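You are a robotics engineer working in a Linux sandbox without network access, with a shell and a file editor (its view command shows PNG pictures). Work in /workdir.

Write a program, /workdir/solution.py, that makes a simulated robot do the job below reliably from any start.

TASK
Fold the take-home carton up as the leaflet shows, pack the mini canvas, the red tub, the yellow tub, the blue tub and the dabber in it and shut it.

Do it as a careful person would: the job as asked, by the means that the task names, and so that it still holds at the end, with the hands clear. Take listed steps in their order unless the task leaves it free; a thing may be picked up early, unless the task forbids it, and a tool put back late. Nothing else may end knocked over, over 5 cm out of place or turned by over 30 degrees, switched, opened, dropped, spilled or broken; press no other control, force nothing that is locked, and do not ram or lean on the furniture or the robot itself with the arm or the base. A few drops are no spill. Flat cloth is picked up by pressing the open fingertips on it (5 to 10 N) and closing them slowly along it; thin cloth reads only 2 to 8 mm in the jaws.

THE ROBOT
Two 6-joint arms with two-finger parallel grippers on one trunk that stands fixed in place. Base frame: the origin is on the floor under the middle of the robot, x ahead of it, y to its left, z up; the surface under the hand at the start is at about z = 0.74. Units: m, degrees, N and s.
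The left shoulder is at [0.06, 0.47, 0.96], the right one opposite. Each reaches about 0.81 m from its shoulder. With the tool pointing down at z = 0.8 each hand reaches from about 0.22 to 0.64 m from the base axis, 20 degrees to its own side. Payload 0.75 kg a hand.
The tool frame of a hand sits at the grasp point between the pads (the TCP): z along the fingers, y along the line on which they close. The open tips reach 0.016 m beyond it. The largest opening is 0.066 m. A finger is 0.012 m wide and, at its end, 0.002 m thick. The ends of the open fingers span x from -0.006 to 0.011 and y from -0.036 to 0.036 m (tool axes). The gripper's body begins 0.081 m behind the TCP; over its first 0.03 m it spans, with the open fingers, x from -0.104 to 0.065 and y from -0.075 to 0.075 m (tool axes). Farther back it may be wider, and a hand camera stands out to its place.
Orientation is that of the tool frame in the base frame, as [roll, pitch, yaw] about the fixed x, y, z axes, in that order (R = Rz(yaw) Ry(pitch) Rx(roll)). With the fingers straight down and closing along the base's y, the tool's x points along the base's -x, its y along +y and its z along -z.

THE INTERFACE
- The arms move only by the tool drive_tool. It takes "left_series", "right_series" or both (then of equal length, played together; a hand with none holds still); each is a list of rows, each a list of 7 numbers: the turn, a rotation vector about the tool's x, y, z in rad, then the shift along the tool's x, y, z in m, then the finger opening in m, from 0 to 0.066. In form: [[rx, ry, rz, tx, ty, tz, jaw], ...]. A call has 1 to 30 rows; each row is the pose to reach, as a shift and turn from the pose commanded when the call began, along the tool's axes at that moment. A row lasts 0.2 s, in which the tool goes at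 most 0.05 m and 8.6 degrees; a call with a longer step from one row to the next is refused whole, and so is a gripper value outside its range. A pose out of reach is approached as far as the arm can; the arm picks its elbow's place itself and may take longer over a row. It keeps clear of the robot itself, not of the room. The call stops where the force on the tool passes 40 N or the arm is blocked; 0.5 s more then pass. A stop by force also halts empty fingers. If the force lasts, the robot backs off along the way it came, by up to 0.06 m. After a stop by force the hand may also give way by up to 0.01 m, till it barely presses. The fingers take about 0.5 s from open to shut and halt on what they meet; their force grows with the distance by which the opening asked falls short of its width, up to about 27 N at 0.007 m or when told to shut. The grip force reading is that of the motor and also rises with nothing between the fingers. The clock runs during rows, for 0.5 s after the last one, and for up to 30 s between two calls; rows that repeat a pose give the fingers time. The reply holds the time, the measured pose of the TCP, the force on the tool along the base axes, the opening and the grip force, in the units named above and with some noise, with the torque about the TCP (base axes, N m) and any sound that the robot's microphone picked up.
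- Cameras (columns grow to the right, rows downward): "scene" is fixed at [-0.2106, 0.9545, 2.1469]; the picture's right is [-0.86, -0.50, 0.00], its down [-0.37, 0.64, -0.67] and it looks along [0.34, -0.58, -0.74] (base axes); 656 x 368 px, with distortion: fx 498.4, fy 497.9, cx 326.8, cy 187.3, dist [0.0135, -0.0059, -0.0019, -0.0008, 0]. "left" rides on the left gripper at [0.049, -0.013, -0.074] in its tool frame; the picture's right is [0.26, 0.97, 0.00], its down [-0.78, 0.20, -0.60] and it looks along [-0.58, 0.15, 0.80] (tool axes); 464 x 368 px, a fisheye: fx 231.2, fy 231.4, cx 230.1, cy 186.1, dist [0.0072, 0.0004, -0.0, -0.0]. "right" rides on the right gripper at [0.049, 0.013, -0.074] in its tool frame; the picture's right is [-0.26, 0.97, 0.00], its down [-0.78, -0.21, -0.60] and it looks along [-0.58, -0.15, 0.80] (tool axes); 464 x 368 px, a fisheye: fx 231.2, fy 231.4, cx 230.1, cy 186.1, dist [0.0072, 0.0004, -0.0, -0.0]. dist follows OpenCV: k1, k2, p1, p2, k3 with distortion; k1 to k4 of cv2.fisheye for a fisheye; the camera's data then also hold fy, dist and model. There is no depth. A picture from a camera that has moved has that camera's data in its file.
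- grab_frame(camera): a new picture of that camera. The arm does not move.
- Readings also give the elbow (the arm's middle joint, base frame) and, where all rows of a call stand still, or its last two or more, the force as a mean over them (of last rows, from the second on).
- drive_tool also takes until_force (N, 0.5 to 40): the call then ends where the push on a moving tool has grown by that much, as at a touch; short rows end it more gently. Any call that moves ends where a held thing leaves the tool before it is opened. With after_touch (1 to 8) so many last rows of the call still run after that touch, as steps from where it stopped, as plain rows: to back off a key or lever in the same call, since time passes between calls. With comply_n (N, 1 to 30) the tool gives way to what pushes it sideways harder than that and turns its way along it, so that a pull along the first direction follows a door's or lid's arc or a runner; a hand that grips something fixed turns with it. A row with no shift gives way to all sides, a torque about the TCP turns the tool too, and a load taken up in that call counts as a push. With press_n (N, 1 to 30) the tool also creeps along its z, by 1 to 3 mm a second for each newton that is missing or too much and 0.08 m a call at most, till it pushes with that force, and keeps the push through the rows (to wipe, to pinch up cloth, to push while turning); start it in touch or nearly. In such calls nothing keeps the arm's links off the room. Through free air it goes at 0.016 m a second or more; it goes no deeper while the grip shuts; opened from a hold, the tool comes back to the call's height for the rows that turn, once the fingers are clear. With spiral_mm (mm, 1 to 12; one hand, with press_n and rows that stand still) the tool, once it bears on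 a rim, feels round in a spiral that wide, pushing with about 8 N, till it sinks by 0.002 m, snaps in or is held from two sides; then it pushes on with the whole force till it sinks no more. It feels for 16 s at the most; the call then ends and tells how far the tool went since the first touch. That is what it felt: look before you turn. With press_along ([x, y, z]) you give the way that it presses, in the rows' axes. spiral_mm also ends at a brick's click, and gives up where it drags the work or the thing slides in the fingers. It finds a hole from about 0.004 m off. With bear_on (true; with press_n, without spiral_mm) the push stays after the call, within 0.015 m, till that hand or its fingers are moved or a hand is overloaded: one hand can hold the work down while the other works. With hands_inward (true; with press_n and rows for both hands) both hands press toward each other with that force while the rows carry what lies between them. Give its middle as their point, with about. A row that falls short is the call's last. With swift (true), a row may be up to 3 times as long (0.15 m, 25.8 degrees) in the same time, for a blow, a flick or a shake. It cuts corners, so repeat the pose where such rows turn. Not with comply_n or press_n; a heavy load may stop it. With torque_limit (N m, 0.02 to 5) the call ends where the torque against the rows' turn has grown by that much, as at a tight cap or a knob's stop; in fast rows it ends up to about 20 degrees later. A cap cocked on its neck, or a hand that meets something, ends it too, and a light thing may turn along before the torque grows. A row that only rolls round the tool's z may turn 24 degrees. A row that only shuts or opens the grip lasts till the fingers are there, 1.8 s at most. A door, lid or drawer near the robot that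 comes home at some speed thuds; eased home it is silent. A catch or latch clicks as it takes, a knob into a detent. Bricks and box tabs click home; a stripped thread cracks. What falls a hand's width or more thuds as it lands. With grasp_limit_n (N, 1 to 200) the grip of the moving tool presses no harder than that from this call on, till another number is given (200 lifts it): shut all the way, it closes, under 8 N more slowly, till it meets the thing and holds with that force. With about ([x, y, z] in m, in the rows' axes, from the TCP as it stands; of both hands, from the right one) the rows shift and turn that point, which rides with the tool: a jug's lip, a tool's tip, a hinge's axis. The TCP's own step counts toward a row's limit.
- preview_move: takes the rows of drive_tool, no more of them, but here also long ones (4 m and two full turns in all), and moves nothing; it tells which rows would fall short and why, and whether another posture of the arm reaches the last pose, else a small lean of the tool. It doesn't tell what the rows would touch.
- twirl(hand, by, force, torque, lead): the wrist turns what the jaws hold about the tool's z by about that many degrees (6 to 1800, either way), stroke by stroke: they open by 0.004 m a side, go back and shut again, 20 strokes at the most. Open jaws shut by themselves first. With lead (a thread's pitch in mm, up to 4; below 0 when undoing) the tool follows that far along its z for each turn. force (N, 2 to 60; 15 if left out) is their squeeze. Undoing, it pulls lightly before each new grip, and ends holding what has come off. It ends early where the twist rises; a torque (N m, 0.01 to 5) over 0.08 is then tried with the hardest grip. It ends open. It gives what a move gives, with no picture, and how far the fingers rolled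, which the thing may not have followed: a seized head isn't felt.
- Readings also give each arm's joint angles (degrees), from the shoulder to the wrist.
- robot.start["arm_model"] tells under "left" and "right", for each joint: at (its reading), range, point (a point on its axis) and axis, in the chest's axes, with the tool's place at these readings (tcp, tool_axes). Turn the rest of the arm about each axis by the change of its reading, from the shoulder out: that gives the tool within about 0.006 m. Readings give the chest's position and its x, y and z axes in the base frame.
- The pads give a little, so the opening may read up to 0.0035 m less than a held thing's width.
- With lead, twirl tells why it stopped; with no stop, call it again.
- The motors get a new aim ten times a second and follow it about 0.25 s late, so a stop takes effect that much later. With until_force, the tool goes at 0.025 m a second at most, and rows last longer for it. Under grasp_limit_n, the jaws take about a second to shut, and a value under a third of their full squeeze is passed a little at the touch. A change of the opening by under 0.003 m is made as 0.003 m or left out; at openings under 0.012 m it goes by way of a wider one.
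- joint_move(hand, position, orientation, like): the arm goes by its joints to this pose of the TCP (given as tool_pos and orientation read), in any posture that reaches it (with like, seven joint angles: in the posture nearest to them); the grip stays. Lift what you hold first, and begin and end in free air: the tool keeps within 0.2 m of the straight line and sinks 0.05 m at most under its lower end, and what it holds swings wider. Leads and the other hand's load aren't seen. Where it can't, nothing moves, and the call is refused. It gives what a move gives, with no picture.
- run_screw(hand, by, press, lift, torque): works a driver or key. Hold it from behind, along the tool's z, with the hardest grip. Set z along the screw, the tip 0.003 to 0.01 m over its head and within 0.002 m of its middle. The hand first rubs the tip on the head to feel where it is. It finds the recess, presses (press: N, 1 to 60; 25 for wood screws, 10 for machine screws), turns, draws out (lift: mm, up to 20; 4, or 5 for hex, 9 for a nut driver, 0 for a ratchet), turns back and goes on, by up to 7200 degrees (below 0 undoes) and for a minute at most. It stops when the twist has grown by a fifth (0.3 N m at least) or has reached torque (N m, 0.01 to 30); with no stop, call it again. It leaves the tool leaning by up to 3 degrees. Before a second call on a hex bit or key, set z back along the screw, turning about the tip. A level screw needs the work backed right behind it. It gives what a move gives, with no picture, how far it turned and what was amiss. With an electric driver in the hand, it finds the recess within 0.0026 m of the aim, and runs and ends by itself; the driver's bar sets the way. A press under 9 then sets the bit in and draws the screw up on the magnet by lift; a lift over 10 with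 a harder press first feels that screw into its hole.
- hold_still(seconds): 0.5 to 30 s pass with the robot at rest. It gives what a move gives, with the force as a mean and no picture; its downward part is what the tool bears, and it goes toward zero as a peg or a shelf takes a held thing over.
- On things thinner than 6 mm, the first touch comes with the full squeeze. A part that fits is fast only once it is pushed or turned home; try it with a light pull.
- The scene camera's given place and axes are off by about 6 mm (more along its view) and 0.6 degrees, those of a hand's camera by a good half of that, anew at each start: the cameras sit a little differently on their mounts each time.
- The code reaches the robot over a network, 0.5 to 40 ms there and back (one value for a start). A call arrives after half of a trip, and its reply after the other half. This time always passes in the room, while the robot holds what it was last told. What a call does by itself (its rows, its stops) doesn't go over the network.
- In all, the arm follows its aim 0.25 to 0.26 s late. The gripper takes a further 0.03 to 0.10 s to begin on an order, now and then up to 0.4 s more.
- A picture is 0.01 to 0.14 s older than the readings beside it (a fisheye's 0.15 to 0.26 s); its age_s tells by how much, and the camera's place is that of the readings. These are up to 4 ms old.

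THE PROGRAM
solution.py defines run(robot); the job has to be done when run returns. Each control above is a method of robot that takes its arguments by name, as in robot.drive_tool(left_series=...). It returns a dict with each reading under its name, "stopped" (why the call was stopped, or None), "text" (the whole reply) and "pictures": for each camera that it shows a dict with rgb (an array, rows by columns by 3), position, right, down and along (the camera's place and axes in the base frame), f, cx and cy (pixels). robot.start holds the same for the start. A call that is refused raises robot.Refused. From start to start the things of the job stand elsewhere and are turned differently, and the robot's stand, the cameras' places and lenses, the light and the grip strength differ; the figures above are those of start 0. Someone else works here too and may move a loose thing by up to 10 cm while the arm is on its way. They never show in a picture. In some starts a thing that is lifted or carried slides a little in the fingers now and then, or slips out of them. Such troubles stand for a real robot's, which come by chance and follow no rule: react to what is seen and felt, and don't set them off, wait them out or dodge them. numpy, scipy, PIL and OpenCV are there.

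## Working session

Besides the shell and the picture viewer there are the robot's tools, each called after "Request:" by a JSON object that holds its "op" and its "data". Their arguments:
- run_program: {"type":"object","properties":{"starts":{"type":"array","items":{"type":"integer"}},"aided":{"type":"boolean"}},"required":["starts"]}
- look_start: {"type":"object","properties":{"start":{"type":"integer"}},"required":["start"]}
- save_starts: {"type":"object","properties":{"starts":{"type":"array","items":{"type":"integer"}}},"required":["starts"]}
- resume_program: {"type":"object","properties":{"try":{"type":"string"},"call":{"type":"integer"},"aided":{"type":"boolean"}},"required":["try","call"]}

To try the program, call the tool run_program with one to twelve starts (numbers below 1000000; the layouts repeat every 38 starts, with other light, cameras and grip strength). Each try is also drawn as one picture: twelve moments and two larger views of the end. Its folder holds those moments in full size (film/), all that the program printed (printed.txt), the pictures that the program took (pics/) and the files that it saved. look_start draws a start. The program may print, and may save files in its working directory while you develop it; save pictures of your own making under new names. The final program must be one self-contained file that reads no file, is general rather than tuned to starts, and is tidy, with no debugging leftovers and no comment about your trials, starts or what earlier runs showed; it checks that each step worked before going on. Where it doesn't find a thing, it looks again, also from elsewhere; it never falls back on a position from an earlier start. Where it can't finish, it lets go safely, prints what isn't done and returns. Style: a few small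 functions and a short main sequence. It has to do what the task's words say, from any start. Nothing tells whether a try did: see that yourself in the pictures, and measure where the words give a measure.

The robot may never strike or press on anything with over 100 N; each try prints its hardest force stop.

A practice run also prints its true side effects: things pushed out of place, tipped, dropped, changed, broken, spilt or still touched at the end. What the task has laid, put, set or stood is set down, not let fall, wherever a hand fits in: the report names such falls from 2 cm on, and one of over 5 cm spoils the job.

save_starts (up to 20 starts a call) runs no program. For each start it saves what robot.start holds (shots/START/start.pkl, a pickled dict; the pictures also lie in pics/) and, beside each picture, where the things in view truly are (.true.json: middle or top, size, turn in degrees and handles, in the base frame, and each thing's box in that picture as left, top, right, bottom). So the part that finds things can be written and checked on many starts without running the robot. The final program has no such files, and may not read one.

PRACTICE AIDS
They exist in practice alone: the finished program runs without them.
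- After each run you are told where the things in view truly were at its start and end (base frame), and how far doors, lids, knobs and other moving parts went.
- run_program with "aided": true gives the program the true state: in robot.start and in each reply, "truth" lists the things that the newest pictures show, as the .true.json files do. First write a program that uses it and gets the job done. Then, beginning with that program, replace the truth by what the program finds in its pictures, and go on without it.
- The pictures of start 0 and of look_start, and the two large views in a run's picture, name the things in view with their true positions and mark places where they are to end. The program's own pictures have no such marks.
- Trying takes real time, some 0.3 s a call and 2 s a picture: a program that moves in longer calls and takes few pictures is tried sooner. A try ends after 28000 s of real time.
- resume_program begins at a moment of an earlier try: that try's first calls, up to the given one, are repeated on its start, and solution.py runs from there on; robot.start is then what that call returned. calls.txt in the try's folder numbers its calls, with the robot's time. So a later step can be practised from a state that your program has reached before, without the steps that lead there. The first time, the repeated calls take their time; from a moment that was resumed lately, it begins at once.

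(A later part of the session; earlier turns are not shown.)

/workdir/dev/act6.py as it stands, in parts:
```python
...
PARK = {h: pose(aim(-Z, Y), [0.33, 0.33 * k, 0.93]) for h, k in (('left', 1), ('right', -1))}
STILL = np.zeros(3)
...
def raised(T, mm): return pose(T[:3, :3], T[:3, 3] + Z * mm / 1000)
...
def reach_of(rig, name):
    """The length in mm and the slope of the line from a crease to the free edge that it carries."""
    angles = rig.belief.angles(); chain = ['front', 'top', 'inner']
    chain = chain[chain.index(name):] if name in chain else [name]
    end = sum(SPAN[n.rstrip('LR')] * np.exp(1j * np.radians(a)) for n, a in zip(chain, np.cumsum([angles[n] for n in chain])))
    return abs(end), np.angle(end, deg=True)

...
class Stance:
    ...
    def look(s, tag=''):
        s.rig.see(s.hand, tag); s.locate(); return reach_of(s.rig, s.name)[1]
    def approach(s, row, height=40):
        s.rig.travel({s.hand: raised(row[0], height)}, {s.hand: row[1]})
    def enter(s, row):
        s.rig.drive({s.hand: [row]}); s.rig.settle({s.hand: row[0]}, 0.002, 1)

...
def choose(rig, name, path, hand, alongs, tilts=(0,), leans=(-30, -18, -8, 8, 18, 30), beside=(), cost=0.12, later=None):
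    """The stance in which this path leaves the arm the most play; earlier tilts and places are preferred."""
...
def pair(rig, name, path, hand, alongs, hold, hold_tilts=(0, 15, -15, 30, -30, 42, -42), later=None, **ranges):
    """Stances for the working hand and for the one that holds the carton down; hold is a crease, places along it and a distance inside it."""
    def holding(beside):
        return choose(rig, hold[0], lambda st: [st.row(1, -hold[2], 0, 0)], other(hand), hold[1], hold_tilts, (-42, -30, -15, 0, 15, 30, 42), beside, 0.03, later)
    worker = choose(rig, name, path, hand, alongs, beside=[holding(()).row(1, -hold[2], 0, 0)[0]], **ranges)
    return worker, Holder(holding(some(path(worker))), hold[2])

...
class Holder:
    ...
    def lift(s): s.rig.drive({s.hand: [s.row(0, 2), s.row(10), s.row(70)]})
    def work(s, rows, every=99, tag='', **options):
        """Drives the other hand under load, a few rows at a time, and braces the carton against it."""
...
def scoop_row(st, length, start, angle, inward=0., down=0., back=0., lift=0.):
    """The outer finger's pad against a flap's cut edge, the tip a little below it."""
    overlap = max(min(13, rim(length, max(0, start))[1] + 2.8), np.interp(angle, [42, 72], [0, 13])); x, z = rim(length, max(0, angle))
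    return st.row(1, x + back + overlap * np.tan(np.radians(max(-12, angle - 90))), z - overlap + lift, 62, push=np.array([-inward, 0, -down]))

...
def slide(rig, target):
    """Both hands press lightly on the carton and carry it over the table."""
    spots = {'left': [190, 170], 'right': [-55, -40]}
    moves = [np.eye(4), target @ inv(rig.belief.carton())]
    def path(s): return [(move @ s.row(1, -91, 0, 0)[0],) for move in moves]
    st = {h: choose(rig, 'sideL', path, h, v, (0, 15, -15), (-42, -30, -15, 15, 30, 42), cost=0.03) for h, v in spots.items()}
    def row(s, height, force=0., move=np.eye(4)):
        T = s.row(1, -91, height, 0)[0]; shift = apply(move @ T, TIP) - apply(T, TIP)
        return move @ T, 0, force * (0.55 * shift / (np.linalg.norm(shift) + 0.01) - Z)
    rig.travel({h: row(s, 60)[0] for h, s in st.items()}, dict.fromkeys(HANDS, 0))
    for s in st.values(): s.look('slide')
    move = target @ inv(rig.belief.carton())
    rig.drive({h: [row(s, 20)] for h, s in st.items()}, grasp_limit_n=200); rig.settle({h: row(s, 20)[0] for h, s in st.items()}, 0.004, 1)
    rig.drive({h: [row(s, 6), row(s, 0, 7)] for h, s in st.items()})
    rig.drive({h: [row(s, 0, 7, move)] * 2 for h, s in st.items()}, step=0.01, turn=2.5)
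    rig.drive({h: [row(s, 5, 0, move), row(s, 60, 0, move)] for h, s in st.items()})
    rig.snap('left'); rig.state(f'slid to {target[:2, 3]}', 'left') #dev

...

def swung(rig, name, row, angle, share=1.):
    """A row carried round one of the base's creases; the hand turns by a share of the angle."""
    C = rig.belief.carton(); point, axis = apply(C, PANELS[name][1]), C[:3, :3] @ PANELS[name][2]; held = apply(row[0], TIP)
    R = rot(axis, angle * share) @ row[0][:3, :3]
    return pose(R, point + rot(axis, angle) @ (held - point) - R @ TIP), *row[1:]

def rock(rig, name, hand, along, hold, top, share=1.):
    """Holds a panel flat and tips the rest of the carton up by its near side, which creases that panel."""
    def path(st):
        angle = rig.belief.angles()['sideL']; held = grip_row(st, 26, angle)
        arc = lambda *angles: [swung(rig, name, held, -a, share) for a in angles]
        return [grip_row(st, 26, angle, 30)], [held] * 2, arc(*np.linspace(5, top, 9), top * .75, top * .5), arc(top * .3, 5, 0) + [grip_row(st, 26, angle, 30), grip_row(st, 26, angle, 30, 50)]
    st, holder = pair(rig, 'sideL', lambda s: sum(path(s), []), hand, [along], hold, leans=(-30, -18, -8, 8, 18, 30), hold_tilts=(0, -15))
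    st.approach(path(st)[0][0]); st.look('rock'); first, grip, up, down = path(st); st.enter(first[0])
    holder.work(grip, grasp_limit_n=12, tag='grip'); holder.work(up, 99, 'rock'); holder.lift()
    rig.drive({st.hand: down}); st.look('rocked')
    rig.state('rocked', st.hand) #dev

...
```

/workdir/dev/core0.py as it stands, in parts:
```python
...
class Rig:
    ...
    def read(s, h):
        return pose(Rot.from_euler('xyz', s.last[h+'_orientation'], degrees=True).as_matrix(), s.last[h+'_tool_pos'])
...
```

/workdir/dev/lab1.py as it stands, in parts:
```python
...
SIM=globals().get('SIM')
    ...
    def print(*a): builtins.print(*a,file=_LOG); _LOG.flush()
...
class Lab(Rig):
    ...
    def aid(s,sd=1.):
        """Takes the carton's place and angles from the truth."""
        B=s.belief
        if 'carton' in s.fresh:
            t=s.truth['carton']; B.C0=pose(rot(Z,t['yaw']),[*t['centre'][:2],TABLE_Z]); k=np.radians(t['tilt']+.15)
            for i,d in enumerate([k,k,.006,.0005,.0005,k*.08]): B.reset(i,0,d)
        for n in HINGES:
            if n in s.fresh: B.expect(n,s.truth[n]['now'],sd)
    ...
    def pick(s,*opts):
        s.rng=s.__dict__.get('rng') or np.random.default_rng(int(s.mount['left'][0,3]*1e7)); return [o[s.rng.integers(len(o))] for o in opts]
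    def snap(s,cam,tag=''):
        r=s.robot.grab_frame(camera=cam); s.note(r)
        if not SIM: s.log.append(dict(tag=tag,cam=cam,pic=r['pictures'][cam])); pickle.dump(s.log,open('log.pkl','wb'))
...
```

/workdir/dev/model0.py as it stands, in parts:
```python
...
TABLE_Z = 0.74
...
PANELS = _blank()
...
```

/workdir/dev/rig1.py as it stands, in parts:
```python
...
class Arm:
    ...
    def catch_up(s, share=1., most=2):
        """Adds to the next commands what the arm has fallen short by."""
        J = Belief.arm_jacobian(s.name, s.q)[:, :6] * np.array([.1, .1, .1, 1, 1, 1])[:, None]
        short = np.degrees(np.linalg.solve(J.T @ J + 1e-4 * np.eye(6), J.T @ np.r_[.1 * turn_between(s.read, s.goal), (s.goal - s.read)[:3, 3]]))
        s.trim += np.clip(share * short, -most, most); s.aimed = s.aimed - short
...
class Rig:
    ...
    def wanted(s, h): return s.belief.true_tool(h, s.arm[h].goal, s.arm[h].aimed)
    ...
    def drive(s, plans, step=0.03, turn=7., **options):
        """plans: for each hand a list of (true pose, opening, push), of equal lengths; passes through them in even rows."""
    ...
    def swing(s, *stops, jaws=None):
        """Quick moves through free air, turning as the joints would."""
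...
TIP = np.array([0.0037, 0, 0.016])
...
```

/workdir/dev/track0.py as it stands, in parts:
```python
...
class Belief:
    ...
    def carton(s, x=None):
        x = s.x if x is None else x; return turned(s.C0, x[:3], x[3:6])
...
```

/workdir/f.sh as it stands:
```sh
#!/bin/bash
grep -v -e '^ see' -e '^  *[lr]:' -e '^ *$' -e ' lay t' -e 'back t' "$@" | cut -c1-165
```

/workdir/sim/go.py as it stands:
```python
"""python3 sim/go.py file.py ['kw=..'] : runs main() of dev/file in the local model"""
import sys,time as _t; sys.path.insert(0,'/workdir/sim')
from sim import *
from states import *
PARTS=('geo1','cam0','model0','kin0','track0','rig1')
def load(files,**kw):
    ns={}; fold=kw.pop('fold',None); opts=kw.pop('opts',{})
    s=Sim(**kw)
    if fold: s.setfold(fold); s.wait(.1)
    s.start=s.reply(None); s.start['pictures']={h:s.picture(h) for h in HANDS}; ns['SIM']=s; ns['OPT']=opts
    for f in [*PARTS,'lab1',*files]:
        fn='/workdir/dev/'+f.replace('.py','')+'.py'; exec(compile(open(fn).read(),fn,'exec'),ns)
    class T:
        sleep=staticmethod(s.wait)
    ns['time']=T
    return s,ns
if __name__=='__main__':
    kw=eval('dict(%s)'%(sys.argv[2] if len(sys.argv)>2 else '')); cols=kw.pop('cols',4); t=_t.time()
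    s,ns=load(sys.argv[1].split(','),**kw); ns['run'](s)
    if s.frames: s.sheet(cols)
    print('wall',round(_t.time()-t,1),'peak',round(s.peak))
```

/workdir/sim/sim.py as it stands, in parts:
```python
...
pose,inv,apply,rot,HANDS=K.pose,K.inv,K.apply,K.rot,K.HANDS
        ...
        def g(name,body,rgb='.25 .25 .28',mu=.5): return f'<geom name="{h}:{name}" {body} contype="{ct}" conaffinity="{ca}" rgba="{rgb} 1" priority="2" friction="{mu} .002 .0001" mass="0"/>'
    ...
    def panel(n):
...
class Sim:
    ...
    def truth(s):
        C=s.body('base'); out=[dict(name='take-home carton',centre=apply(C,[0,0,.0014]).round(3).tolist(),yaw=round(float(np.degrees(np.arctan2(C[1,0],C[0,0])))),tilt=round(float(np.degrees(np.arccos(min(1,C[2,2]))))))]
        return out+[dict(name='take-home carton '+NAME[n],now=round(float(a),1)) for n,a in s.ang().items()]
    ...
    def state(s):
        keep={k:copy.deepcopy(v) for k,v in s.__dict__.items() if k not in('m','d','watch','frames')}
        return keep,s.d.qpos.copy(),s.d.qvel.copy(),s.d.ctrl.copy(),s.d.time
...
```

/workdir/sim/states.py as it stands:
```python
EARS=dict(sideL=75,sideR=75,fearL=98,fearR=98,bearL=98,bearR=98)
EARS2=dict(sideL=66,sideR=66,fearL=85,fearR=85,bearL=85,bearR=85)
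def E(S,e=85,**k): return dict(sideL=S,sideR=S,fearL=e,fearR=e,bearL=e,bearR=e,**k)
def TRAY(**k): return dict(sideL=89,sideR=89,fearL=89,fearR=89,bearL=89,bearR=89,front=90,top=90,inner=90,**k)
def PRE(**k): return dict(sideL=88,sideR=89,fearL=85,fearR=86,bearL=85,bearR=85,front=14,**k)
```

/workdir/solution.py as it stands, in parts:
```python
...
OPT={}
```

```bash
cd /workdir; grep -H SCOOP runs/0{27,28,29,30,31}*/log.txt | sed 's/runs\///; s/\/log.txt:SCOOP//; s/_start/ s/' | cut -c1-95 | awk '{printf "%s\n",$0}' | grep -v "sideR.* 1[0-9]\.[0-9] ->" | head -100; ls runs | cut -c1-3 | uniq -c | tr '\n' ' '
```

```text
028 s11 sideR lean 16 yaw 0 N9 firm 7.5 F10 g3.9 0.3 -0.0 -> 0.1 [0.4, -0.088] 1.0
028 s11 sideR lean 16 yaw 0 N9 firm 7.5 F11 g5.4 5.2 0.0 -> 0.4 [0.39, -0.084] -1.0
028 s11 sideR lean 16 yaw 6 N9 firm 7.5 F12 g4.3 6.5 0.4 -> 0.0 [0.379, -0.082] -5.0
028 s11 sideR lean 16 yaw 0 N9 firm 7.5 F12 g5.8 0.0 0.0 -> 0.2 [0.369, -0.077] -7.0
028 s11 sideR lean 16 yaw 0 N3 firm 4.9 F7 g4.8 0.0 0.1 -> 0.1 [0.364, -0.077] -9.0
028 s11 sideR lean 16 yaw 0 N9 firm 7.5 F12 g7.8 0.1 0.0 -> 0.1 [0.356, -0.074] -12.0
028 s11 sideR lean 16 yaw 6 N3 firm 7.5 F13 g6.5 0.0 -0.0 -> 0.0 [0.345, -0.065] -16.0
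028 s11 sideR lean 16 yaw 6 N3 firm 4.9 F7 g4.3 0.1 -0.0 -> 1.2 [0.343, -0.064] -16.0
028 s15 sideR lean 16 yaw 0 N9 firm 7.5 F11 g5.6 0.3 -0.1 -> 0.2 [0.397, -0.076] 1.0
028 s15 sideR lean 16 yaw 0 N3 firm 7.5 F10 g6.6 0.0 0.0 -> 0.0 [0.392, -0.076] -1.0
028 s15 sideR lean 16 yaw 0 N3 firm 7.5 F11 g5.6 0.0 -0.1 -> 0.3 [0.384, -0.074] -2.0
028 s15 sideR lean 16 yaw 6 N3 firm 4.9 F7 g4.7 0.1 0.2 -> 0.2 [0.38, -0.074] -3.0
028 s15 sideR lean 16 yaw 0 N3 firm 4.9 F7 g5.8 0.1 0.0 -> 0.3 [0.376, -0.074] -5.0
028 s15 sideR lean 16 yaw 6 N3 firm 4.9 F7 g5.3 0.1 0.2 -> 0.1 [0.375, -0.075] -5.0
028 s15 sideR lean 16 yaw 6 N9 firm 4.9 F8 g4.6 0.0 0.1 -> 0.1 [0.373, -0.075] -6.0
028 s15 sideR lean 16 yaw 0 N3 firm 4.9 F6 g5.2 0.0 -0.1 -> 0.2 [0.371, -0.075] -6.0
028 s18 sideR lean 16 yaw 0 N3 firm 7.5 F10 g5.7 7.6 0.1 -> 0.2 [0.399, -0.08] 1.0
028 s18 sideR lean 16 yaw 0 N9 firm 7.5 F11 g2.8 0.0 0.1 -> 0.2 [0.39, -0.079] -1.0
028 s18 sideR lean 16 yaw 0 N3 firm 7.5 F11 g6.5 0.0 0.1 -> 0.1 [0.382, -0.078] -3.0
028 s18 sideR lean 16 yaw 6 N3 firm 7.5 F10 g6.6 0.2 0.1 -> 0.1 [0.377, -0.076] -5.0
028 s18 sideR lean 16 yaw 6 N3 firm 4.9 F7 g6.8 0.1 0.1 -> 0.2 [0.376, -0.077] -5.0
028 s18 sideR lean 16 yaw 0 N9 firm 4.9 F7 g5.0 0.1 0.2 -> 0.2 [0.372, -0.077] -6.0
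028 s18 sideR lean 16 yaw 0 N3 firm 7.5 F11 g7.4 0.0 0.1 -> 0.1 [0.367, -0.075] -8.0
028 s18 sideR lean 16 yaw 6 N3 firm 7.5 F11 g7.6 0.0 0.0 -> 0.1 [0.359, -0.071] -11.0
028 s8 sideR lean 8 yaw 6 N9 firm 4.9 F6 g3.5 6.5 0.1 -> 0.1 [0.388, -0.08] -3.0
028 s8 sideR lean 8 yaw 0 N9 firm 7.5 F10 g5.7 7.6 0.1 -> 7.3 [0.386, -0.083] -5.0
028 s8 sideR lean 8 yaw 6 N3 firm 7.5 F9 g7.5 6.1 7.2 -> 20.3 [0.383, -0.086] -7.0
028 s8 sideL lean 0 yaw 0 N9 firm 4.9 F8 g2.1 0.0 0.0 -> 1.0 [0.386, -0.094] -7.0
028 s8 sideL lean 0 yaw 6 N9 firm 7.5 F12 g5.7 2.1 0.7 -> 21.2 [0.389, -0.096] -5.0
030 s11 sideL lean 0 yaw 0 N9 firm 7.5 F12 g6.6 7.2 0.1 -> 9.4 [0.409, -0.073] 3.0
030 s11 sideL lean 0 yaw 0 N9 firm 7.5 F9 g5.2 6.5 9.3 -> 26.2 [0.41, -0.074] 3.0
030 s11 wingR lean 0 yaw 6 N9 firm 7.5 F14 g2.7 0.8 -0.0 -> 0.4 [0.362, 0.099] -7.0
030 s11 wingR lean 0 yaw 0 N9 firm 7.5 F14 g4.8 0.4 0.1 -> 0.4 [0.314, 0.104] -3.0
030 s11 wingR lean 0 yaw 0 N3 firm 4.9 F10 g3.6 0.1 0.2 -> -0.3 [0.285, 0.107] 2.0
030 s11 wingR lean 0 yaw 0 N9 firm 7.5 F14 g3.4 0.0 -0.6 -> -0.1 [0.296, 0.091] 16.0
030 s11 wingR lean 0 yaw 6 N3 firm 7.5 F13 g5.8 0.2 -0.1 -> 0.0 [0.305, 0.087] 28.0
030 s11 wingR lean 0 yaw 6 N3 firm 4.9 F7 g5.0 0.0 -0.3 -> -0.1 [0.309, 0.083] 32.0
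030 s11 wingR lean 0 yaw 6 N3 firm 7.5 F14 g3.4 0.1 0.1 -> -0.1 [0.311, 0.081] 37.0
030 s11 wingR lean 0 yaw 0 N9 firm 4.9 F12 g0.2 0.1 -0.1 -> -0.0 [0.312, 0.082] 37.0
030 s15 sideL lean 0 yaw 0 N9 firm 7.5 F12 g7.4 7.2 -0.0 -> 4.4 [0.409, -0.064] 3.0
030 s15 sideL lean 0 yaw 0 N3 firm 4.9 F7 g4.4 4.9 4.1 -> 19.3 [0.41, -0.064] 3.0
030 s18 sideL lean 0 yaw 0 N3 firm 7.5 F11 g7.6 0.0 0.1 -> 0.2 [0.406, -0.06] 3.0
030 s18 sideL lean 0 yaw 0 N9 firm 7.5 F12 g7.6 7.3 0.2 -> 5.0 [0.408, -0.061] 4.0
030 s18 sideL lean 0 yaw 0 N3 firm 7.5 F9 g5.9 6.4 5.1 -> 21.9 [0.408, -0.061] 4.0
030 s8 sideL lean 0 yaw 0 N9 firm 4.9 F7 g2.8 0.1 -0.0 -> 0.2 [0.396, -0.064] -2.0
030 s8 sideL lean 0 yaw 0 N3 firm 7.5 F11 g5.8 6.4 0.1 -> 20.1 [0.398, -0.065] -1.0
031 s1 sideL lean 0 N9 F12 g7.5 7.0 0.1 -> 0.2 [0.424, -0.076] 6.0
031 s1 sideL lean 0 N3 F11 g8.3 7.0 0.1 -> 4.0 [0.425, -0.076] 6.0
031 s1 sideL lean 0 N0 F9 g5.2 5.8 4.0 -> 47.1 [0.427, -0.077] 7.0
031 s10 sideL lean 0 N9 F11 g6.4 0.0 -0.1 -> 0.2 [0.415, -0.077] 6.0
031 s10 sideL lean 0 N3 F11 g6.3 6.3 0.3 -> 7.8 [0.418, -0.077] 7.0
031 s10 sideL lean 0 N0 F8 g5.2 4.6 8.0 -> 45.9 [0.419, -0.077] 8.0
031 s15 sideL lean -16 N9 F10 g6.5 0.0 -0.0 -> 0.5 [0.425, -0.081] 4.0
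031 s15 sideL lean -16 N3 F11 g7.7 0.1 0.5 -> 0.1 [0.43, -0.082] 7.0
031 s15 sideL lean -16 N9 F10 g7.8 0.0 0.1 -> 1.2 [0.434, -0.082] 10.0
031 s15 sideL lean -16 N3 F12 g7.7 0.1 1.2 -> 0.2 [0.444, -0.082] 16.0
031 s15 sideL lean 0 N9 F11 g6.5 0.0 0.0 -> 0.1 [0.434, -0.08] 10.0
031 s15 sideL lean 0 N3 F10 g7.0 6.0 0.2 -> -0.0 [0.435, -0.08] 10.0
031 s15 sideL lean 0 N9 F12 g6.7 0.0 0.0 -> 1.1 [0.436, -0.081] 11.0
031 s15 sideL lean 0 N3 F11 g7.2 7.2 1.1 -> 43.7 [0.438, -0.081] 12.0
031 s18 sideL lean -8 N9 F11 g6.0 0.0 0.2 -> 0.2 [0.409, -0.07] 3.0
031 s18 sideL lean -8 N3 F12 g7.2 0.1 0.3 -> 0.2 [0.41, -0.071] 4.0
031 s18 sideL lean -8 N9 F11 g6.6 0.0 0.3 -> 0.2 [0.413, -0.072] 5.0
031 s18 sideL lean -8 N3 F11 g7.0 0.2 0.2 -> 0.1 [0.414, -0.072] 6.0
031 s18 sideL lean 0 N9 F12 g6.0 0.0 0.0 -> -0.1 [0.415, -0.077] 5.0
031 s18 sideL lean 0 N3 F11 g7.0 0.1 0.1 -> 0.2 [0.417, -0.078] 6.0
031 s18 sideL lean 0 N9 F10 g6.8 6.5 0.3 -> 0.3 [0.419, -0.078] 6.0
031 s18 sideL lean 0 N3 F9 g7.1 0.0 0.3 -> 0.6 [0.419, -0.078] 7.0
031 s18 sideL lean 0 N9 F11 g8.4 6.7 0.4 -> 42.4 [0.423, -0.082] 6.0
031 s8 sideL lean 0 N9 F13 g6.5 0.0 0.2 -> 0.2 [0.402, -0.07] 2.0
031 s8 sideL lean 0 N3 F11 g8.8 0.1 0.2 -> 0.2 [0.402, -0.07] 2.0
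031 s8 sideL lean 0 N9 F11 g6.6 6.6 0.2 -> 7.9 [0.404, -0.071] 3.0
031 s8 sideL lean 0 N0 F8 g5.6 4.9 7.7 -> 47.3 [0.405, -0.071] 4.0
      1 002       1 003       1 004       1 005       1 006       1 007       1 008       1 009       1 010       1 011       1 012       1 013       3 014       2 015       1 016       1 017       1 018       3 019       1 020       1 021       1 022       4 023       5 024       4 025       4 026       3 027       4 028       6 029       4 030       5 031 
```

```bash
cd /workdir; for r in 022_start15 023_start11 024_start11 025_start11 026_start11 027_start11 029_start11; do echo "== $r"; ./f.sh runs/$r/log.txt | grep -v -e stance -e mark -e bears | head -7 | cut -c1-150; done
```

```text
== 022_start15
#98 holding t=96.8 | l [-0 67 7] e[0 -0 1] F[-5 8 21] gap 0.0/20 | sideL=58 | [0.471, -0.068, 0.741] 7.0 0
#114 laid t=106.7 | r [-74 -50 74] e[-2 -4 -4] F[8 5 -5] gap 40.2/0 | sideL=84 fearL=-38 bearL=-38 | [0.472, -0.069, 0.741] 7.0 0
#116 later t=111.6 | r [-75 -50 75] e[-3 -5 -4] F[7 4 -4] gap 40.2/0 | sideL=83 fearL=-38 bearL=-38 | [0.472, -0.069, 0.741] 7.0 0
== 023_start11
#8 pried t=11.5 | r [-119  27  19] e[1 -2 2] F[6 7 -4] gap 65.9/0 | | [0.396, -0.118, 0.741] 1.0 0
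#13 pried t=19.6 | r [-125  25  18] e[-2 -1 1] F[6 8 -5] gap 65.9/0 | sideL=21 | [0.402, -0.115, 0.742] 0.0 0
#20 pried t=29.9 | r [115 -54 18] e[-7 4 2] F[-8 -5 2] gap 65.9/0 | | [0.398, -0.115, 0.742] -1.0 0
#25 pried t=37.6 | r [119 -58 19] e[-1 2 3] F[-7 -5 0] gap 65.6/0 | | [0.395, -0.115, 0.742] -1.0 0
#30 pried t=45.3 | r [118 -58 18] e[-1 2 2] F[-6 -4 0] gap 65.6/0 | | [0.395, -0.115, 0.742] -1.0 0
#34 pried t=52.2 | r [119 -55 16] e[-2 3 0] F[-5 -3 1] gap 65.6/0 | | [0.391, -0.115, 0.741] -2.0 0
Traceback (most recent call last):
== 024_start11
  scoop sideR 6 200
#12 touch t=12.4 | r [110 -65  5] e[-1 -1 1] F[19 5 -1] gap 57.3/4 | hold 31 | | [0.393, -0.125, 0.741] 0.0 0
#14 up t=13.6 | r [98 -53  8] e[-17  6 -5] F[10 6 -4] gap 56.0/1 | hold 26 | | [0.39, -0.126, 0.741] -2.0 0
#16 up t=14.7 | r [102 -54 23] e[-9 4 -4] F[5 4 -4] gap 56.0/0 | hold 26 | | [0.39, -0.127, 0.741] -2.0 0
#18 up t=15.9 | r [100 -57 40] e[-0 1 -1] F[12 7 -4] gap 56.0/0 | hold 25 | | [0.39, -0.127, 0.741] -2.0 0
  scoop sideR 3 3
#28 touch t=21.8 | r [114 -69  4] e[2 -4 1] F[17 4 -4] gap 51.5/4 | hold 21 | | [0.39, -0.127, 0.741] -2.0 0
== 025_start11
k 4
#8 squeezed t=8.1 | r [111 -61  2] e[0 -2 0] F[11 6 8] gap 56.0/8 | | [0.392, -0.121, 0.741] 0.0 0
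#10 rolled t=9.2 | r [101 -63 15] e[-5 -3 -2] F[7 4 2] gap 43.5/0 | | [0.391, -0.121, 0.741] 0.0 0
RESULT pry sideR 2 6 10 top 1.0 rest 1.0
#18 squeezed t=16.4 | r [114 -62  2] e[2 -2 1] F[7 6 12] gap 51.5/9 | | [0.389, -0.12, 0.742] 0.0 0
#20 rolled t=17.6 | r [104 -62 15] e[-2 -3 -2] F[8 5 4] gap 41.0/0 | | [0.389, -0.121, 0.742] 0.0 0
RESULT pry sideR 3 10 12 top 1.0 rest 1.0
== 026_start11
k 4
RESULT F2.5 tilt-4 lean0 N3 at [37.8  5.2 -3.6] Fz3 grip2.2: [5.2 0.0 g0.1] [11.3 0.0 g0.1] [11.4 0.0 g0.0] [13.0 0.0 g0.1] [16.7 0.0 g0.1]
RESULT F6 tilt-18 lean0 N3 at [36.2 -2.7 -4.1] Fz7 grip4.3: [4.1 3.6 g3.0] [7.7 7.1 g3.5] [7.8 7.3 g3.1] [15.0 0.0 g0.1]
RESULT F6 tilt-35 lean0 N3 at [36.1 -4.5 -2.8] Fz10 grip4.1: [4.7 1.7 g4.2] [12.9 0.3 g0.0]
RESULT F2.5 tilt-35 lean0 N12 at [37.1 -3.9 -3.8] Fz22 grip0.1: [5.8 0.2 g0.1] [9.6 0.2 g0.1] [9.8 0.2 g0.1] [13.8 0.2 g0.0]
RESULT F2.5 tilt-35 lean25 N12 at [37.7  1.  -2.9] Fz27 grip0.0: [1.5 0.9 g1.6] [7.4 0.7 g0.1] [8.3 0.7 g0.0] [10.9 0.7 g0.1] [14.8 0.7 g0.1]
RESULT F2.5 tilt-18 lean25 N12 at [38.3 -0.2 -3.5] Fz23 grip0.0: [1.5 1.5 g0.8] [6.5 0.6 g0.0] [7.6 0.6 g0.1] [10.9 0.6 g0.1] [14.7 0.6 g0.1]
== 027_start11
k 4
   !! stopped in row 4 (right hand): the force on the tool passed its limit at 40 N (the readings are from after the stop); the commanded pose is now 
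RESULT flap from 0 C F12 tilt-3 yaw0 sc15: touch 0.5/g6.0 up 0.0/g0.0 up 0.0/g0.1 up 0.0/g0.1 rest 0.0 [0.392, -0.121] 0.0
RESULT flap from 0 C F12 tilt-11 yaw0 sc15: touch -0.0/g5.9 up 7.7/g6.0 up 0.1/g0.0 up 0.1/g0.1 rest 0.1 [0.39, -0.122] 0.0
RESULT flap from 0.1 C F12 tilt-11 yaw0 sc15: touch -0.0/g7.6 up 4.9/g8.4 up 0.0/g0.2 up 0.0/g0.1 rest 0.0 [0.39, -0.123] 0.0
RESULT flap from 0 C F9 tilt-11 yaw0 sc15: touch -0.0/g5.2 up 6.1/g5.4 up 15.0/g5.6 up 6.0/g0.1 rest 6.0 [0.389, -0.123] 0.0
   !! None ['left hand out of reach, approached as far as the arm can: row 8 (row 8: joint 2 at its end (1 is at the shoulder); short by 0.025 m and 1
== 029_start11
#6 pressed t=5.7 | l [-4 191  5] e[-3 4 1] F[-3 5 21] gap 0.0/26 | | [0.391, -0.121, 0.741] 0.0 0
#6 pressed t=5.7 | r [-5 -78  5] e[-4 -3 1] F[-7 -7 22] gap 0.0/26 | | [0.391, -0.121, 0.741] 0.0 0
#8 slid t=7.3 | l [-12 197  5] e[-2 -3 1] F[6 -9 4] gap 0.0/26 | | [0.385, -0.099, 0.742] 2.0 0
#8 slid t=7.3 | r [-7 -76  5] e[11 -16  1] F[-3 -12 20] gap 0.0/26 | | [0.385, -0.099, 0.742] 2.0 0
#10 slid t=8.0 | l [-11 198  5] e[-2 1 1] F[2 -5 8] gap 0.0/26 | | [0.384, -0.095, 0.742] 2.0 0
#10 slid t=8.0 | r [-8 -74  5] e[9 -10  1] F[-0 -16 19] gap 0.0/25 | | [0.384, -0.095, 0.742] 2.0 0
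#12 slid t=9.2 | l [-8 196 52] e[0 2 -1] F[-2 1 -4] gap 0.0/26 | | [0.383, -0.093, 0.742] 2.0 0
```

```bash
cd /workdir; for r in 0{02,03,04,05,06,07,08,09,10,11,12,13}_*; do :; done; for f in e1 e2 e3 e4 e5 e6 e7 e8 e9; do echo "== $f"; head -12 dev/$f.py | cut -c1-210; done | head -110
```

```text
== e1
def run(robot):
    g=Rig(robot)
    g.go('left',[0.3,0.35,1.0],down())
    g.go('right',[0.56,-0.17,1.0],down(25,25))
    g.snap('right','leaf1')
    g.go('right',[0.61,-0.12,0.97],down(25,30))
    g.snap('right','leaf2')
    g.go('right',[0.60,-0.14,0.9],down(15,30))
    g.snap('right','leaf3')
    g.go('right',[0.45,-0.25,1.0],down(20,0))
    for i,(p,R) in enumerate([([0.44,-0.27,0.9],down(20,-15)),([0.40,-0.3,0.85],down(60,0)),([0.38,-0.13,0.88],down(20,-10)),([0.42,-0.36,0.83],down(110,-10))]):
        g.go('right',p,R,jaw=0.066 if i!=1 else 0.0); g.go('right'); g.snap('right',f'top{i}')
== e2
def run(robot):
    g=Lab(robot)
    g.put('left',g.at([0,130,80],lean(-60,25),tip()),n=0); g.see('left','hover')
    g.put('left',g.at([0,130,25],lean(-60,25),tip()),n=1); g.see('left','hover')
    g.put('left',g.at([0,130,8],lean(-60,25),tip()),jaw=0.0); g.state('L above','left',tip())
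    g.shift('left',[0,0,-18]); g.state('L down','left',tip())
    R=lean(0,30,-90)
    side=1 if R[2,1]<0 else -1
    gap=0.066; pt=tip(side,gap)
    g.put('right',g.at([-155,-40,60],R,pt),n=0); g.see('right','hover')
    g.put('right',g.at([-150,-40,15],R,pt),n=1); g.see('right','hover')
    g.put('right',g.at([-147,-40,4],R,pt)); g.state('above','right',pt)
== e3
def run(robot):
    g=Lab(robot)
    def pv(h,T,tag):
        r=robot.preview_move(**{h+'_series':g.rows(h,[T],[0.066])}); q,L=solve(h,T); print(tag,'|',r['text'].replace('\n',' ')[:400],q.round(0),round(L,3)); return r
    R=lean(0,45,90); pt=tip(-1,0.066)
    r=pv('right',g.at([-147,-40,4],R,pt),'a'); print(r.keys())
    pv('right',g.at([-147,-40,4],lean(0,45,-90),tip(1,0.066)),'b')
    pv('right',g.at([-147,-40,4],lean(0,30,90),pt),'c')
    pv('right',g.at([-147,-40,4],lean(0,15,90),pt),'d')
    pv('right',g.at([147,-40,4],lean(180,45,90),pt),'e')
    pv('right',g.at([147,-40,4],lean(180,15,90),pt),'f')
    for x in (0.3,0.26,0.22,0.18,0.14):
== e4
def pinch(g,tilt,depth,grip,step,n,lean_y=0):
    print('--- tilt',tilt,'depth',depth,'grip',grip,'step',step,'n',n,'lean',lean_y)
    R=rot(X,lean_y)@lean(0,tilt,-90); so=1 if R[0,1]<0 else -1
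    gap=0.066; pi=tip(-so,gap); po=tip(so,gap)
    g.put('right',g.at([-79,-20,15],R,pi),jaw=0.066,n=1); g.see('right','hover')
    g.put('right',g.at([-79,-20,7],R,pi))
    g.shift('right',[0,0,-depth]); g.state('down','right',po)
    G=lambda: g.last["right_finger_gap"]
    g.play({'right':[g.cmd['right']]*2},{'right':0.0},quiet=True,grasp_limit_n=grip); g.state(f'close {G()} {g.last["right_grasp_force"]}','right',tip(-so,G()))
    T=g.cmd['right']; c=apply(T,tip(-so,G())); P=[]
    for k in range(1,n+1):
        Q=rot(g.C[:3,1],step*k); P.append(pose(Q,c-Q@c)@T)
== e5
def main(g):
    R=lean(0,0,-90); so=1 if R[0,1]<0 else -1
    G=lambda: g.last["right_finger_gap"]
    g.put('right',g.at([-20,40,40],R,tip()),n=0); g.see('right','hover')
    g.put('right',g.at([-20,40,5],R,tip()),n=1); g.shift('right',[0,0,-6]); g.state('press','right',tip())
    g.shift('right',[-45,0,0]); g.state('dragged','right',tip()); g.shift('right',[0,0,30])
    R=lean(0,8,-90); gap=0.066; pi=tip(-so,gap); po=tip(so,gap)
    g.put('right',g.at([-80,-20,18],R,pi),n=0); g.see('right','hover')
    g.put('right',g.at([-80,-20,6],R,pi),n=1)
    g.shift('right',[0,0,-7]); g.state('down','right',po)
    g.go('right',jaw=0.056,quiet=True); g.state(f'close {G()} {g.last["right_grasp_force"]}','right',tip(-so,G()))
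    g.snap('right','closed')
== e6
def pinch_lift(g,name,edge,out,press,gaps,h='right',step=4,skip=()):
    """edge: carton point (mm) on the edge, out: azimuth of its outward normal"""
    G=lambda: f'gap {g.last[h+"_finger_gap"]*1000:.1f} grip {g.last[h+"_grasp_force"]} M {(g.C[:3,:3].T@g.last[h+"_ft_torque"]).round(2)}'
    o=rot(Z,out)@X
    cands=[lean(out+s,0,0) for s in(90,-90)]
    R=min(cands,key=lambda R:abs(solve(h,g.at([*edge,0],R,tip()))[0][5]))
    so=1 if R[:,1]@o>0 else -1
    p=np.array([*edge,0.])+o*4; po=tip(so,0.066)
    g.put(h,g.at(p+[0,0,25],R,po),jaw=0.066,n=0); g.see(h,name,skip)
    g.put(h,g.at(p+[0,0,7],R,po),n=2); g.see(h,name,skip); g.put(h,g.at(p+[0,0,6],R,po),n=1)
    g.state(name+' hover',h,po)
    g.shift(h,[0,0,-8]); g.state(name+' down '+G(),h,po)
== e7
def best(g,h,p,Rs,pt):
    return min(Rs,key=lambda R:abs(solve(h,g.at(p,R,pt))[0][5]))
def main(g):
    h='right'
    Rl=lean(-60,38)
    g.put('left',g.at([10,50,40],Rl,tip()),n=0); g.see('left','hover')
    g.put('left',g.at([10,50,5],Rl,tip()),n=1); g.shift('left',[0,0,-9]); g.state('hold','left',tip())
    R=best(g,h,[-150,-30,0],[lean(15,45,90),lean(15,45,-90)],tip()); lo=1 if R[2,1]<0 else -1; pt=tip(lo,0.066)
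    g.put(h,g.at([-165,-35,30],R,pt),n=0); g.see(h,'edge')
    g.put(h,g.at([-165,-35,-14],R,pt),n=0); g.put(h,g.at([-132,-30,-14],R,pt),n=1); g.snap(h,'under'); g.state('under',h,pt)
    off=g.cmd[h][:3,3]-g.raw(h,g.at([-132,-30,-14],R,pt))[:3,3]; now=[-15]
    def arc(b,tag):
== e8
def main(g):
    h='right'; G=lambda: f'gap {g.last[h+"_finger_gap"]*1000:.1f} grip {g.last[h+"_grasp_force"]} M {(g.C[:3,:3].T@g.last[h+"_ft_torque"]).round(2)}'
    R=lean(90,10)
    g.put(h,g.at([20,20,40],R,tip()),n=0); g.see(h,'hover')
    g.put(h,g.at([20,20,4],R,tip()),n=1); g.shift(h,[0,0,-4]); g.shift(h,[-32,0,0]); g.state('dragged',h,tip()); g.shift(h,[0,0,50],v=.03)
    b=np.radians(25); vv=-10
    def Rf(t):
        t=np.radians(t); n=np.array([np.sin(t),0,np.cos(t)]); d=np.array([np.cos(t),0,-np.sin(t)])
        return aim(np.cos(b)*d+np.sin(b)*Y,-n)
    lo=1; pt=tip(lo,0.066); R=Rf(45)
    g.put(h,g.at([-165,vv-20,30],R,pt),n=0); g.see(h,'edge')
    g.put(h,g.at([-165,vv-20,-32],R,pt),n=0); g.put(h,g.at([-109,vv,-32],R,pt),n=1); g.snap(h,'under'); g.state('under',h,pt)
== e9
def main(g):
    h='right'; G=lambda: f'gap {g.last[h+"_finger_gap"]*1000:.1f} grip {g.last[h+"_grasp_force"]} M {(g.C[:3,:3].T@g.last[h+"_ft_torque"]).round(2)}'
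    vv=-25
    def Rf(t):
        t=np.radians(t); n=np.array([np.sin(t),0,np.cos(t)]); d=np.array([np.cos(t),0,-np.sin(t)])
```

```bash
cd /workdir; cp dev/act6.py dev/act7.py; python3 - <<'E'
s=open('dev/act7.py').read()
s=s.replace('''def rock(rig, name''','''def tip_up(rig, name, edge, hand, alongs, hold, top, share=.6, force=6.):
    """Holds a panel flat and lifts the blank's opposite edge by friction, which creases that panel."""
    length, start = reach_of(rig, edge); arm = rig.arm[hand]; sign = -1 if PANELS[name][2] @ PANELS[edge][2] < 0 else 1
    def arc(st, angles, push):
        row = scoop_row(st, length, start, start, push); tip = apply(row[0], TIP + [0, st.side * 0.031, 0])
        return [swung(rig, name, row, sign * a, share, tip) for a in angles]
    st, holder = pair(rig, edge, lambda s: arc(s, (0, top / 2, top), 0), hand, alongs, hold, tilts=(-7,), leans=(-16, -8, 0, 8, 16), cost=0.8)
    at = lambda *a, **k: scoop_row(st, length, start, start, *a, **k)
    st.approach(at(back=5, lift=5)); start = st.look('tip')
    st.enter(at(back=6, lift=5)); start = st.look('low'); st.enter(at(back=5, lift=4))
    holder.work([at(0, 1, 4), at(0, 2, -1), at(force, 2), at(force, 2)]); push = force + np.clip(force - arm.grip, -2, 4)
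    msg = f'TIP {name} lean {st.lean} F{force} sh{share} g{arm.grip}' #dev
    for angles in np.array_split(np.r_[0, .5, 1, 2, np.arange(4, top + 1, 3)], 4):
        holder.work(arc(st, angles, push)); push += np.clip(0.7 * (force - arm.grip), -2, 2)
        rig.snap(hand); msg += f" [{angles[-1]:.0f}: {rig.truth['carton']['tilt']} {rig.truth[name]['now']} g{arm.grip}]" #dev
        if arm.grip < 1: break
    else: holder.work(arc(st, np.linspace(top - 5, 10, 4), .7 * push))
    if arm.grip < 1: holder.work([st.row(1, length + 12, 0, 62)[:1] and (raised(rig.wanted(hand), 15), arm.jaw, STILL)])
    holder.lift(); rig.drive({hand: arc(st, [0], 0) * (arm.grip > 1) + [at(back=6, lift=25)]}); st.look('tipped')
    print(msg, '->', rig.truth[name]['now'], rig.truth['carton']['centre'], rig.truth['carton']['yaw']) #dev

def rock(rig, name''')
s=s.replace('''def swung(rig, name, row, angle, share=1.):
    """A row carried round one of the base's creases; the hand turns by a share of the angle."""
    C = rig.belief.carton(); point, axis = apply(C, PANELS[name][1]), C[:3, :3] @ PANELS[name][2]; held = apply(row[0], TIP)
    R = rot(axis, angle * share) @ row[0][:3, :3]
    return pose(R, point + rot(axis, angle) @ (held - point) - R @ TIP), *row[1:]
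''','''def swung(rig, name, row, angle, share=1., held=None):
    """A row carried round a crease that lies on the table; the hand turns about its fingertip by a share of the angle."""
    C = rig.belief.carton(); point, axis = apply(C, PANELS[name][1]), C[:3, :3] @ PANELS[name][2]; held = apply(row[0], TIP) if held is None else held
    turn, part = rot(axis, angle), rot(axis, angle * share)
    return pose(part @ row[0][:3, :3], point + turn @ (held - point) + part @ (row[0][:3, 3] - held)), row[1], turn @ row[2]
''')
s=s.replace('''    st = {h: choose(rig, 'sideL', path, h, v, (0, 15, -15), (-42, -30, -15, 15, 30, 42), cost=0.03) for h, v in spots.items()}
''','''    st, beside = {}, ()
    for h, v in spots.items():
        st[h] = choose(rig, 'sideL', path, h, v, (0, 15, -15), (-42, -30, -15, 15, 30, 42), beside, 0.03); beside = [T for T, in path(st[h])]
''')
s=s.replace('''    rig.drive({h: [row(s, 0, 7, move)] * 2 for h, s in st.items()}, step=0.01, turn=2.5)
''','''    rig.drive({h: [row(s, 0, 7, move)] for h, s in st.items()}, step=0.012, turn=2.5)
    for arm in rig.arm.values(): arm.catch_up(0.8, 3)
    rig.drive({h: [row(s, 0, 7, move)] * 2 for h, s in st.items()})
    for arm in rig.arm.values(): arm.trim[:] = 0
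''')
open('dev/act7.py','w').write(s)
E
cat > dev/i1.py <<'E'
def place(g,x,y,tol=.015):
    for _ in range(2):
        C=g.belief.carton()
        if not OPT.get('fixed') and (np.hypot(C[0,3]-x,C[1,3]-y)>tol or abs(C[1,0])>.1): slide(g,pose(np.eye(3),[x,y,TABLE_Z])); g.aid()
def main(g):
    A=lambda n:g.belief.angles()[n]
    g.swing(PARK); place(g,.39,-.08,.02)
    for n,edge,hand,al,hold in (('sideR','sideL','right',[-30,-50,-10],('sideR',[75,55],-16)),('wingR','wingL','left',[270,250],('wingR',[175,190],-12))):
        for k in range(2):
            f,sh=g.pick((4.5,6.5),(.2,.8))
            tip_up(g,n,edge,hand,al,hold,37,sh,f); g.aid()
            if A(n)>5: break
E
python3 sim/go.py act7,i1 "C=(.42,-.06,10),off=1,edge=.22,cols=6,mu_f=.6" | ./f.sh
```

```text
 stance sideL left along 190 lean -15 tilt 0 side -1 score 14.0
 stance sideL right along -55 lean -15 tilt 0 side -1 score 13.8
#10 slid to [0.39 -0.08] t=8.9 | l [2 184 65] e[1 0 1] F[1 0 -6] gap 0.0/17 | | [0.414, -0.068, 0.741] 8 0
 stance sideL left along 190 lean -15 tilt 0 side -1 score 14.5
 stance sideL right along -55 lean -15 tilt 0 side -1 score 14.4
#19 slid to [0.39 -0.08] t=15.6 | l [2 189 65] e[0 -0 1] F[1 0 -6] gap 0.0/17 | | [0.411, -0.073, 0.741] 7 0
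 stance sideR left along 75 lean -30 tilt 15 side 1 score 12.4
 stance sideL right along -30 lean 0 tilt -7 side -1 score 13.5
 stance sideR left along 75 lean -30 tilt 15 side 1 score 12.4
  bears 12.0 reads [-10.  10.  22.]
Traceback (most recent call last):
  File "/workdir/dev/lab1.py", line 89, in run
    try: main(g)
         ~~~~^^^
  File "/workdir/dev/i1.py", line 11, in main
    tip_up(g,n,edge,hand,al,hold,37,sh,f); g.aid()
    ~~~~~~^^^^^^^^^^^^^^^^^^^^^^^^^^^^^^^
  File "/workdir/dev/act7.py", line 290, in tip_up
    holder.lift(); rig.drive({hand: arc(st, [0], 0) * (arm.grip > 1) + [at(back=6, lift=25)]}); st.look('tipped')
                                    ~~~~~~~~~~~~~~~~^~~~~~~~~~~~~~~~
TypeError: can't multiply sequence by non-int of type 'numpy.bool'
== mark 43 end
wall 25.6 peak 26
```

```bash
cd /workdir; sed -i 's/arc(st, \[0\], 0) \* (arm.grip > 1)/arc(st, [0], 0) * bool(arm.grip > 1)/' dev/act7.py
python3 - <<'E'
s=open('dev/act7.py').read()
s=s.replace("    for arm in rig.arm.values(): arm.catch_up(0.8, 3)\n","    if SIM: rig.snap('left'); rig.state('moved', 'left'); rig.state('moved', 'right') #dev\n    for arm in rig.arm.values(): arm.catch_up(0.8, 3)\n")
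s=s.replace("    for arm in rig.arm.values(): arm.trim[:] = 0\n","    if SIM: rig.snap('left'); rig.state('caught', 'left'); rig.state('caught', 'right') #dev\n    for arm in rig.arm.values(): arm.trim[:] = 0\n")
open('dev/act7.py','w').write(s)
E
python3 sim/go.py act7,i1 "C=(.42,-.06,10),off=1,edge=.22,cols=6,mu_f=.6" | grep -v -e stance -e '^ see' | cut -c1-170; grep -h "slid to" runs/031*/log.txt | cut -c1-150 | sed 's/| l .*gap//' | head -30
```

```text
#8 moved t=6.9 | l [-0 189  4] e[-0 5 -0] F[-3 7 12] gap 0.0/17 | | [0.415, -0.068, 0.741] 8 0
       l:p>lid[0,-2,-3] l:m>lid[0,-2,-4] r:p>base[-2,0,-4] r:m>base[-1,0,-3] 
#8 moved t=6.9 | r [-32 -60  4] e[2 -2 -0] F[9 4 -1] gap 0.0/17 | | [0.415, -0.068, 0.741] 8 0
       l:p>lid[0,-2,-3] l:m>lid[0,-2,-4] r:p>base[-2,0,-4] r:m>base[-1,0,-3] 
#10 caught t=7.8 | l [-0 189  4] e[-0 4 -0] F[-4 9 13] gap 0.0/17 | | [0.415, -0.068, 0.741] 8 0
       l:p>lid[1,-2,-4] l:m>lid[1,-3,-6] r:p>base[-2,0,-4] r:m>base[-1,0,-3] 
#10 caught t=7.8 | r [-32 -60  4] e[2 -2 -0] F[9 3 -2] gap 0.0/17 | | [0.415, -0.068, 0.741] 8 0
       l:p>lid[1,-2,-4] l:m>lid[1,-3,-6] r:p>base[-2,0,-4] r:m>base[-1,0,-3] 
#12 slid to [0.39 -0.08] t=8.9 | l [2 184 65] e[1 0 1] F[1 0 -6] gap 0.0/17 | | [0.414, -0.068, 0.741] 8 0
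        
#19 moved t=13.6 | l [2 194  4] e[1 4 -0] F[-4 8 13] gap 0.0/17 | | [0.411, -0.073, 0.741] 7 0
       l:p>lid[0,-2,-4] l:m>lid[1,-2,-4] r:p>base[-2,0,-4] r:m>base[-1,0,-3] 
#19 moved t=13.6 | r [-25 -57  4] e[3 -3 -0] F[9 3 -1] gap 0.0/17 | | [0.411, -0.073, 0.741] 7 0
       l:p>lid[0,-2,-4] l:m>lid[1,-2,-4] r:p>base[-2,0,-4] r:m>base[-1,0,-3] 
#21 caught t=14.5 | l [2 193  4] e[1 4 -0] F[-4 9 13] gap 0.0/17 | | [0.411, -0.073, 0.741] 7 0
       l:p>lid[1,-2,-4] l:m>lid[1,-3,-4] r:p>base[-2,1,-4] r:m>base[-2,1,-3] 
#21 caught t=14.5 | r [-26 -57  4] e[3 -3 -0] F[9 3 -1] gap 0.0/17 | | [0.411, -0.073, 0.741] 7 0
       l:p>lid[1,-2,-4] l:m>lid[1,-3,-4] r:p>base[-2,1,-4] r:m>base[-2,1,-3] 
#23 slid to [0.39 -0.08] t=15.6 | l [2 189 65] e[0 -0 1] F[1 0 -6] gap 0.0/17 | | [0.411, -0.073, 0.741] 7 0
        
  bears 12.2 reads [-10.  10.  22.]
TIP sideR lean 0 F6.5 sh0.2 g3.1 [2: 1 1.1 g3.4] [13: 11 10.5 g3.9] [25: 21 21.0 g4.1] [37: 31 31.4 g4.1] -> 10.2 [0.429, -0.079, 0.741] 12
   !! 52 right hand out of reach: row 1 joint 1 at its end [48. 70. 48. 50. 26. 77.]
  bears 22.0 reads [-5. -6.  8.]
TIP wingR lean 0 F4.5 sh0.8 g2.0 [2: 0 0.1 g0.0] -> 0.0 [0.436, -0.074, 0.742] 9
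  bears 22.0 reads [-6. -8.  8.]
TIP wingR lean 0 F6.5 sh0.8 g1.3 [2: 0 0.2 g0] -> 0.0 [0.45, -0.068, 0.741] 5
== mark 87 end
wall 46.5 peak 26
#10 slid to [0.405 -0.07 ] t=10.2  0.0/20 | | [0.43, -0.072, 0.742] 8.0 0
#19 slid to [0.405 -0.07 ] t=17.7  0.0/20 | | [0.419, -0.072, 0.742] 5.0 0
#68 slid to [0.405 -0.07 ] t=72.4  0.0/19 | sideL=47 | [0.421, -0.074, 0.742] 6.0 0
#77 slid to [0.405 -0.07 ] t=79.8  0.0/20 | | [0.419, -0.074, 0.742] 5.0 0
#128 slid to [0.37 -0.06] t=135.3  0.0/20 | | [0.379, -0.062, 0.742] 1.0 0
#198 slid to [0.37 -0.06] t=210.1  0.0/19 | | [0.37, -0.058, 0.742] -2.0 0
#237 slid to [0.41 -0.07] t=257.7  0.0/0 | | [0.41, -0.071, 0.742] -2.0 0
#262 slid to [0.41 -0.07] t=287.0  0.0/0 | back=4 sideL=95 | [0.453, 0.076, 0.742] 35.0 0
#271 slid to [0.41 -0.07] t=298.5  0.0/0 | front=0 back=2 lid=4 | [0.432, -0.069, 0.742] 5.0 0
#9 slid to [0.405 -0.07 ] t=9.5  0.0/26 | | [0.41, -0.072, 0.742] 5.0 0
#58 slid to [0.405 -0.07 ] t=60.1  0.0/26 | sideL=46 | [0.416, -0.076, 0.742] 5.0 0
#91 slid to [0.405 -0.07 ] t=92.3  0.0/26 | | [0.411, -0.07, 0.742] 2.0 0
#113 slid to [0.37 -0.06] t=118.7  0.0/26 | | [0.376, -0.059, 0.742] 1.0 0
#181 slid to [0.37 -0.06] t=191.0  0.0/26 | | [0.368, -0.058, 0.742] -2.0 0
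#220 slid to [0.41 -0.07] t=237.8  0.0/26 | | [0.41, -0.069, 0.742] -1.0 0
#244 slid to [0.41 -0.07] t=264.3  0.0/26 | | [0.424, -0.073, 0.742] 5.0 0
#54 slid to [0.405 -0.07 ] t=54.3  0.0/20 | | [0.436, -0.077, 0.742] 12.0 0
#63 slid to [0.405 -0.07 ] t=62.0  0.0/20 | | [0.43, -0.074, 0.742] 9.0 0
#118 slid to [0.405 -0.07 ] t=118.2  0.0/20 | sideL=44 | [0.43, -0.076, 0.742] 9.0 0
#126 slid to [0.405 -0.07 ] t=124.7  0.0/20 | | [0.425, -0.075, 0.742] 8.0 0
#162 slid to [0.405 -0.07 ] t=158.4  0.0/20 | | [0.419, -0.071, 0.742] 5.0 0
#185 slid to [0.37 -0.06] t=185.1  0.0/19 | | [0.38, -0.06, 0.742] 2.0 0
#254 slid to [0.37 -0.06] t=256.3  0.0/20 | | [0.369, -0.059, 0.742] -5.0 0
#277 slid to [0.37 -0.06] t=281.4  0.0/20 | | [0.371, -0.057, 0.742] -3.0 0
#302 slid to [0.41 -0.07] t=309.1  0.0/1 | | [0.408, -0.066, 0.742] -2.0 0
#326 slid to [0.41 -0.07] t=336.9  0.0/1 | | [0.42, -0.069, 0.742] 2.0 0
#10 slid to [0.405 -0.07 ] t=9.7  0.0/25 | | [0.382, -0.066, 0.742] 5.0 0
#19 slid to [0.405 -0.07 ] t=17.4  0.0/25 | | [0.405, -0.068, 0.742] 1.0 0
#70 slid to [0.405 -0.07 ] t=68.0  0.0/25 | | [0.41, -0.073, 0.742] 4.0 0
#128 slid to [0.405 -0.07 ] t=125.7  0.0/25 | | [0.417, -0.076, 0.742] 5.0 0
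```

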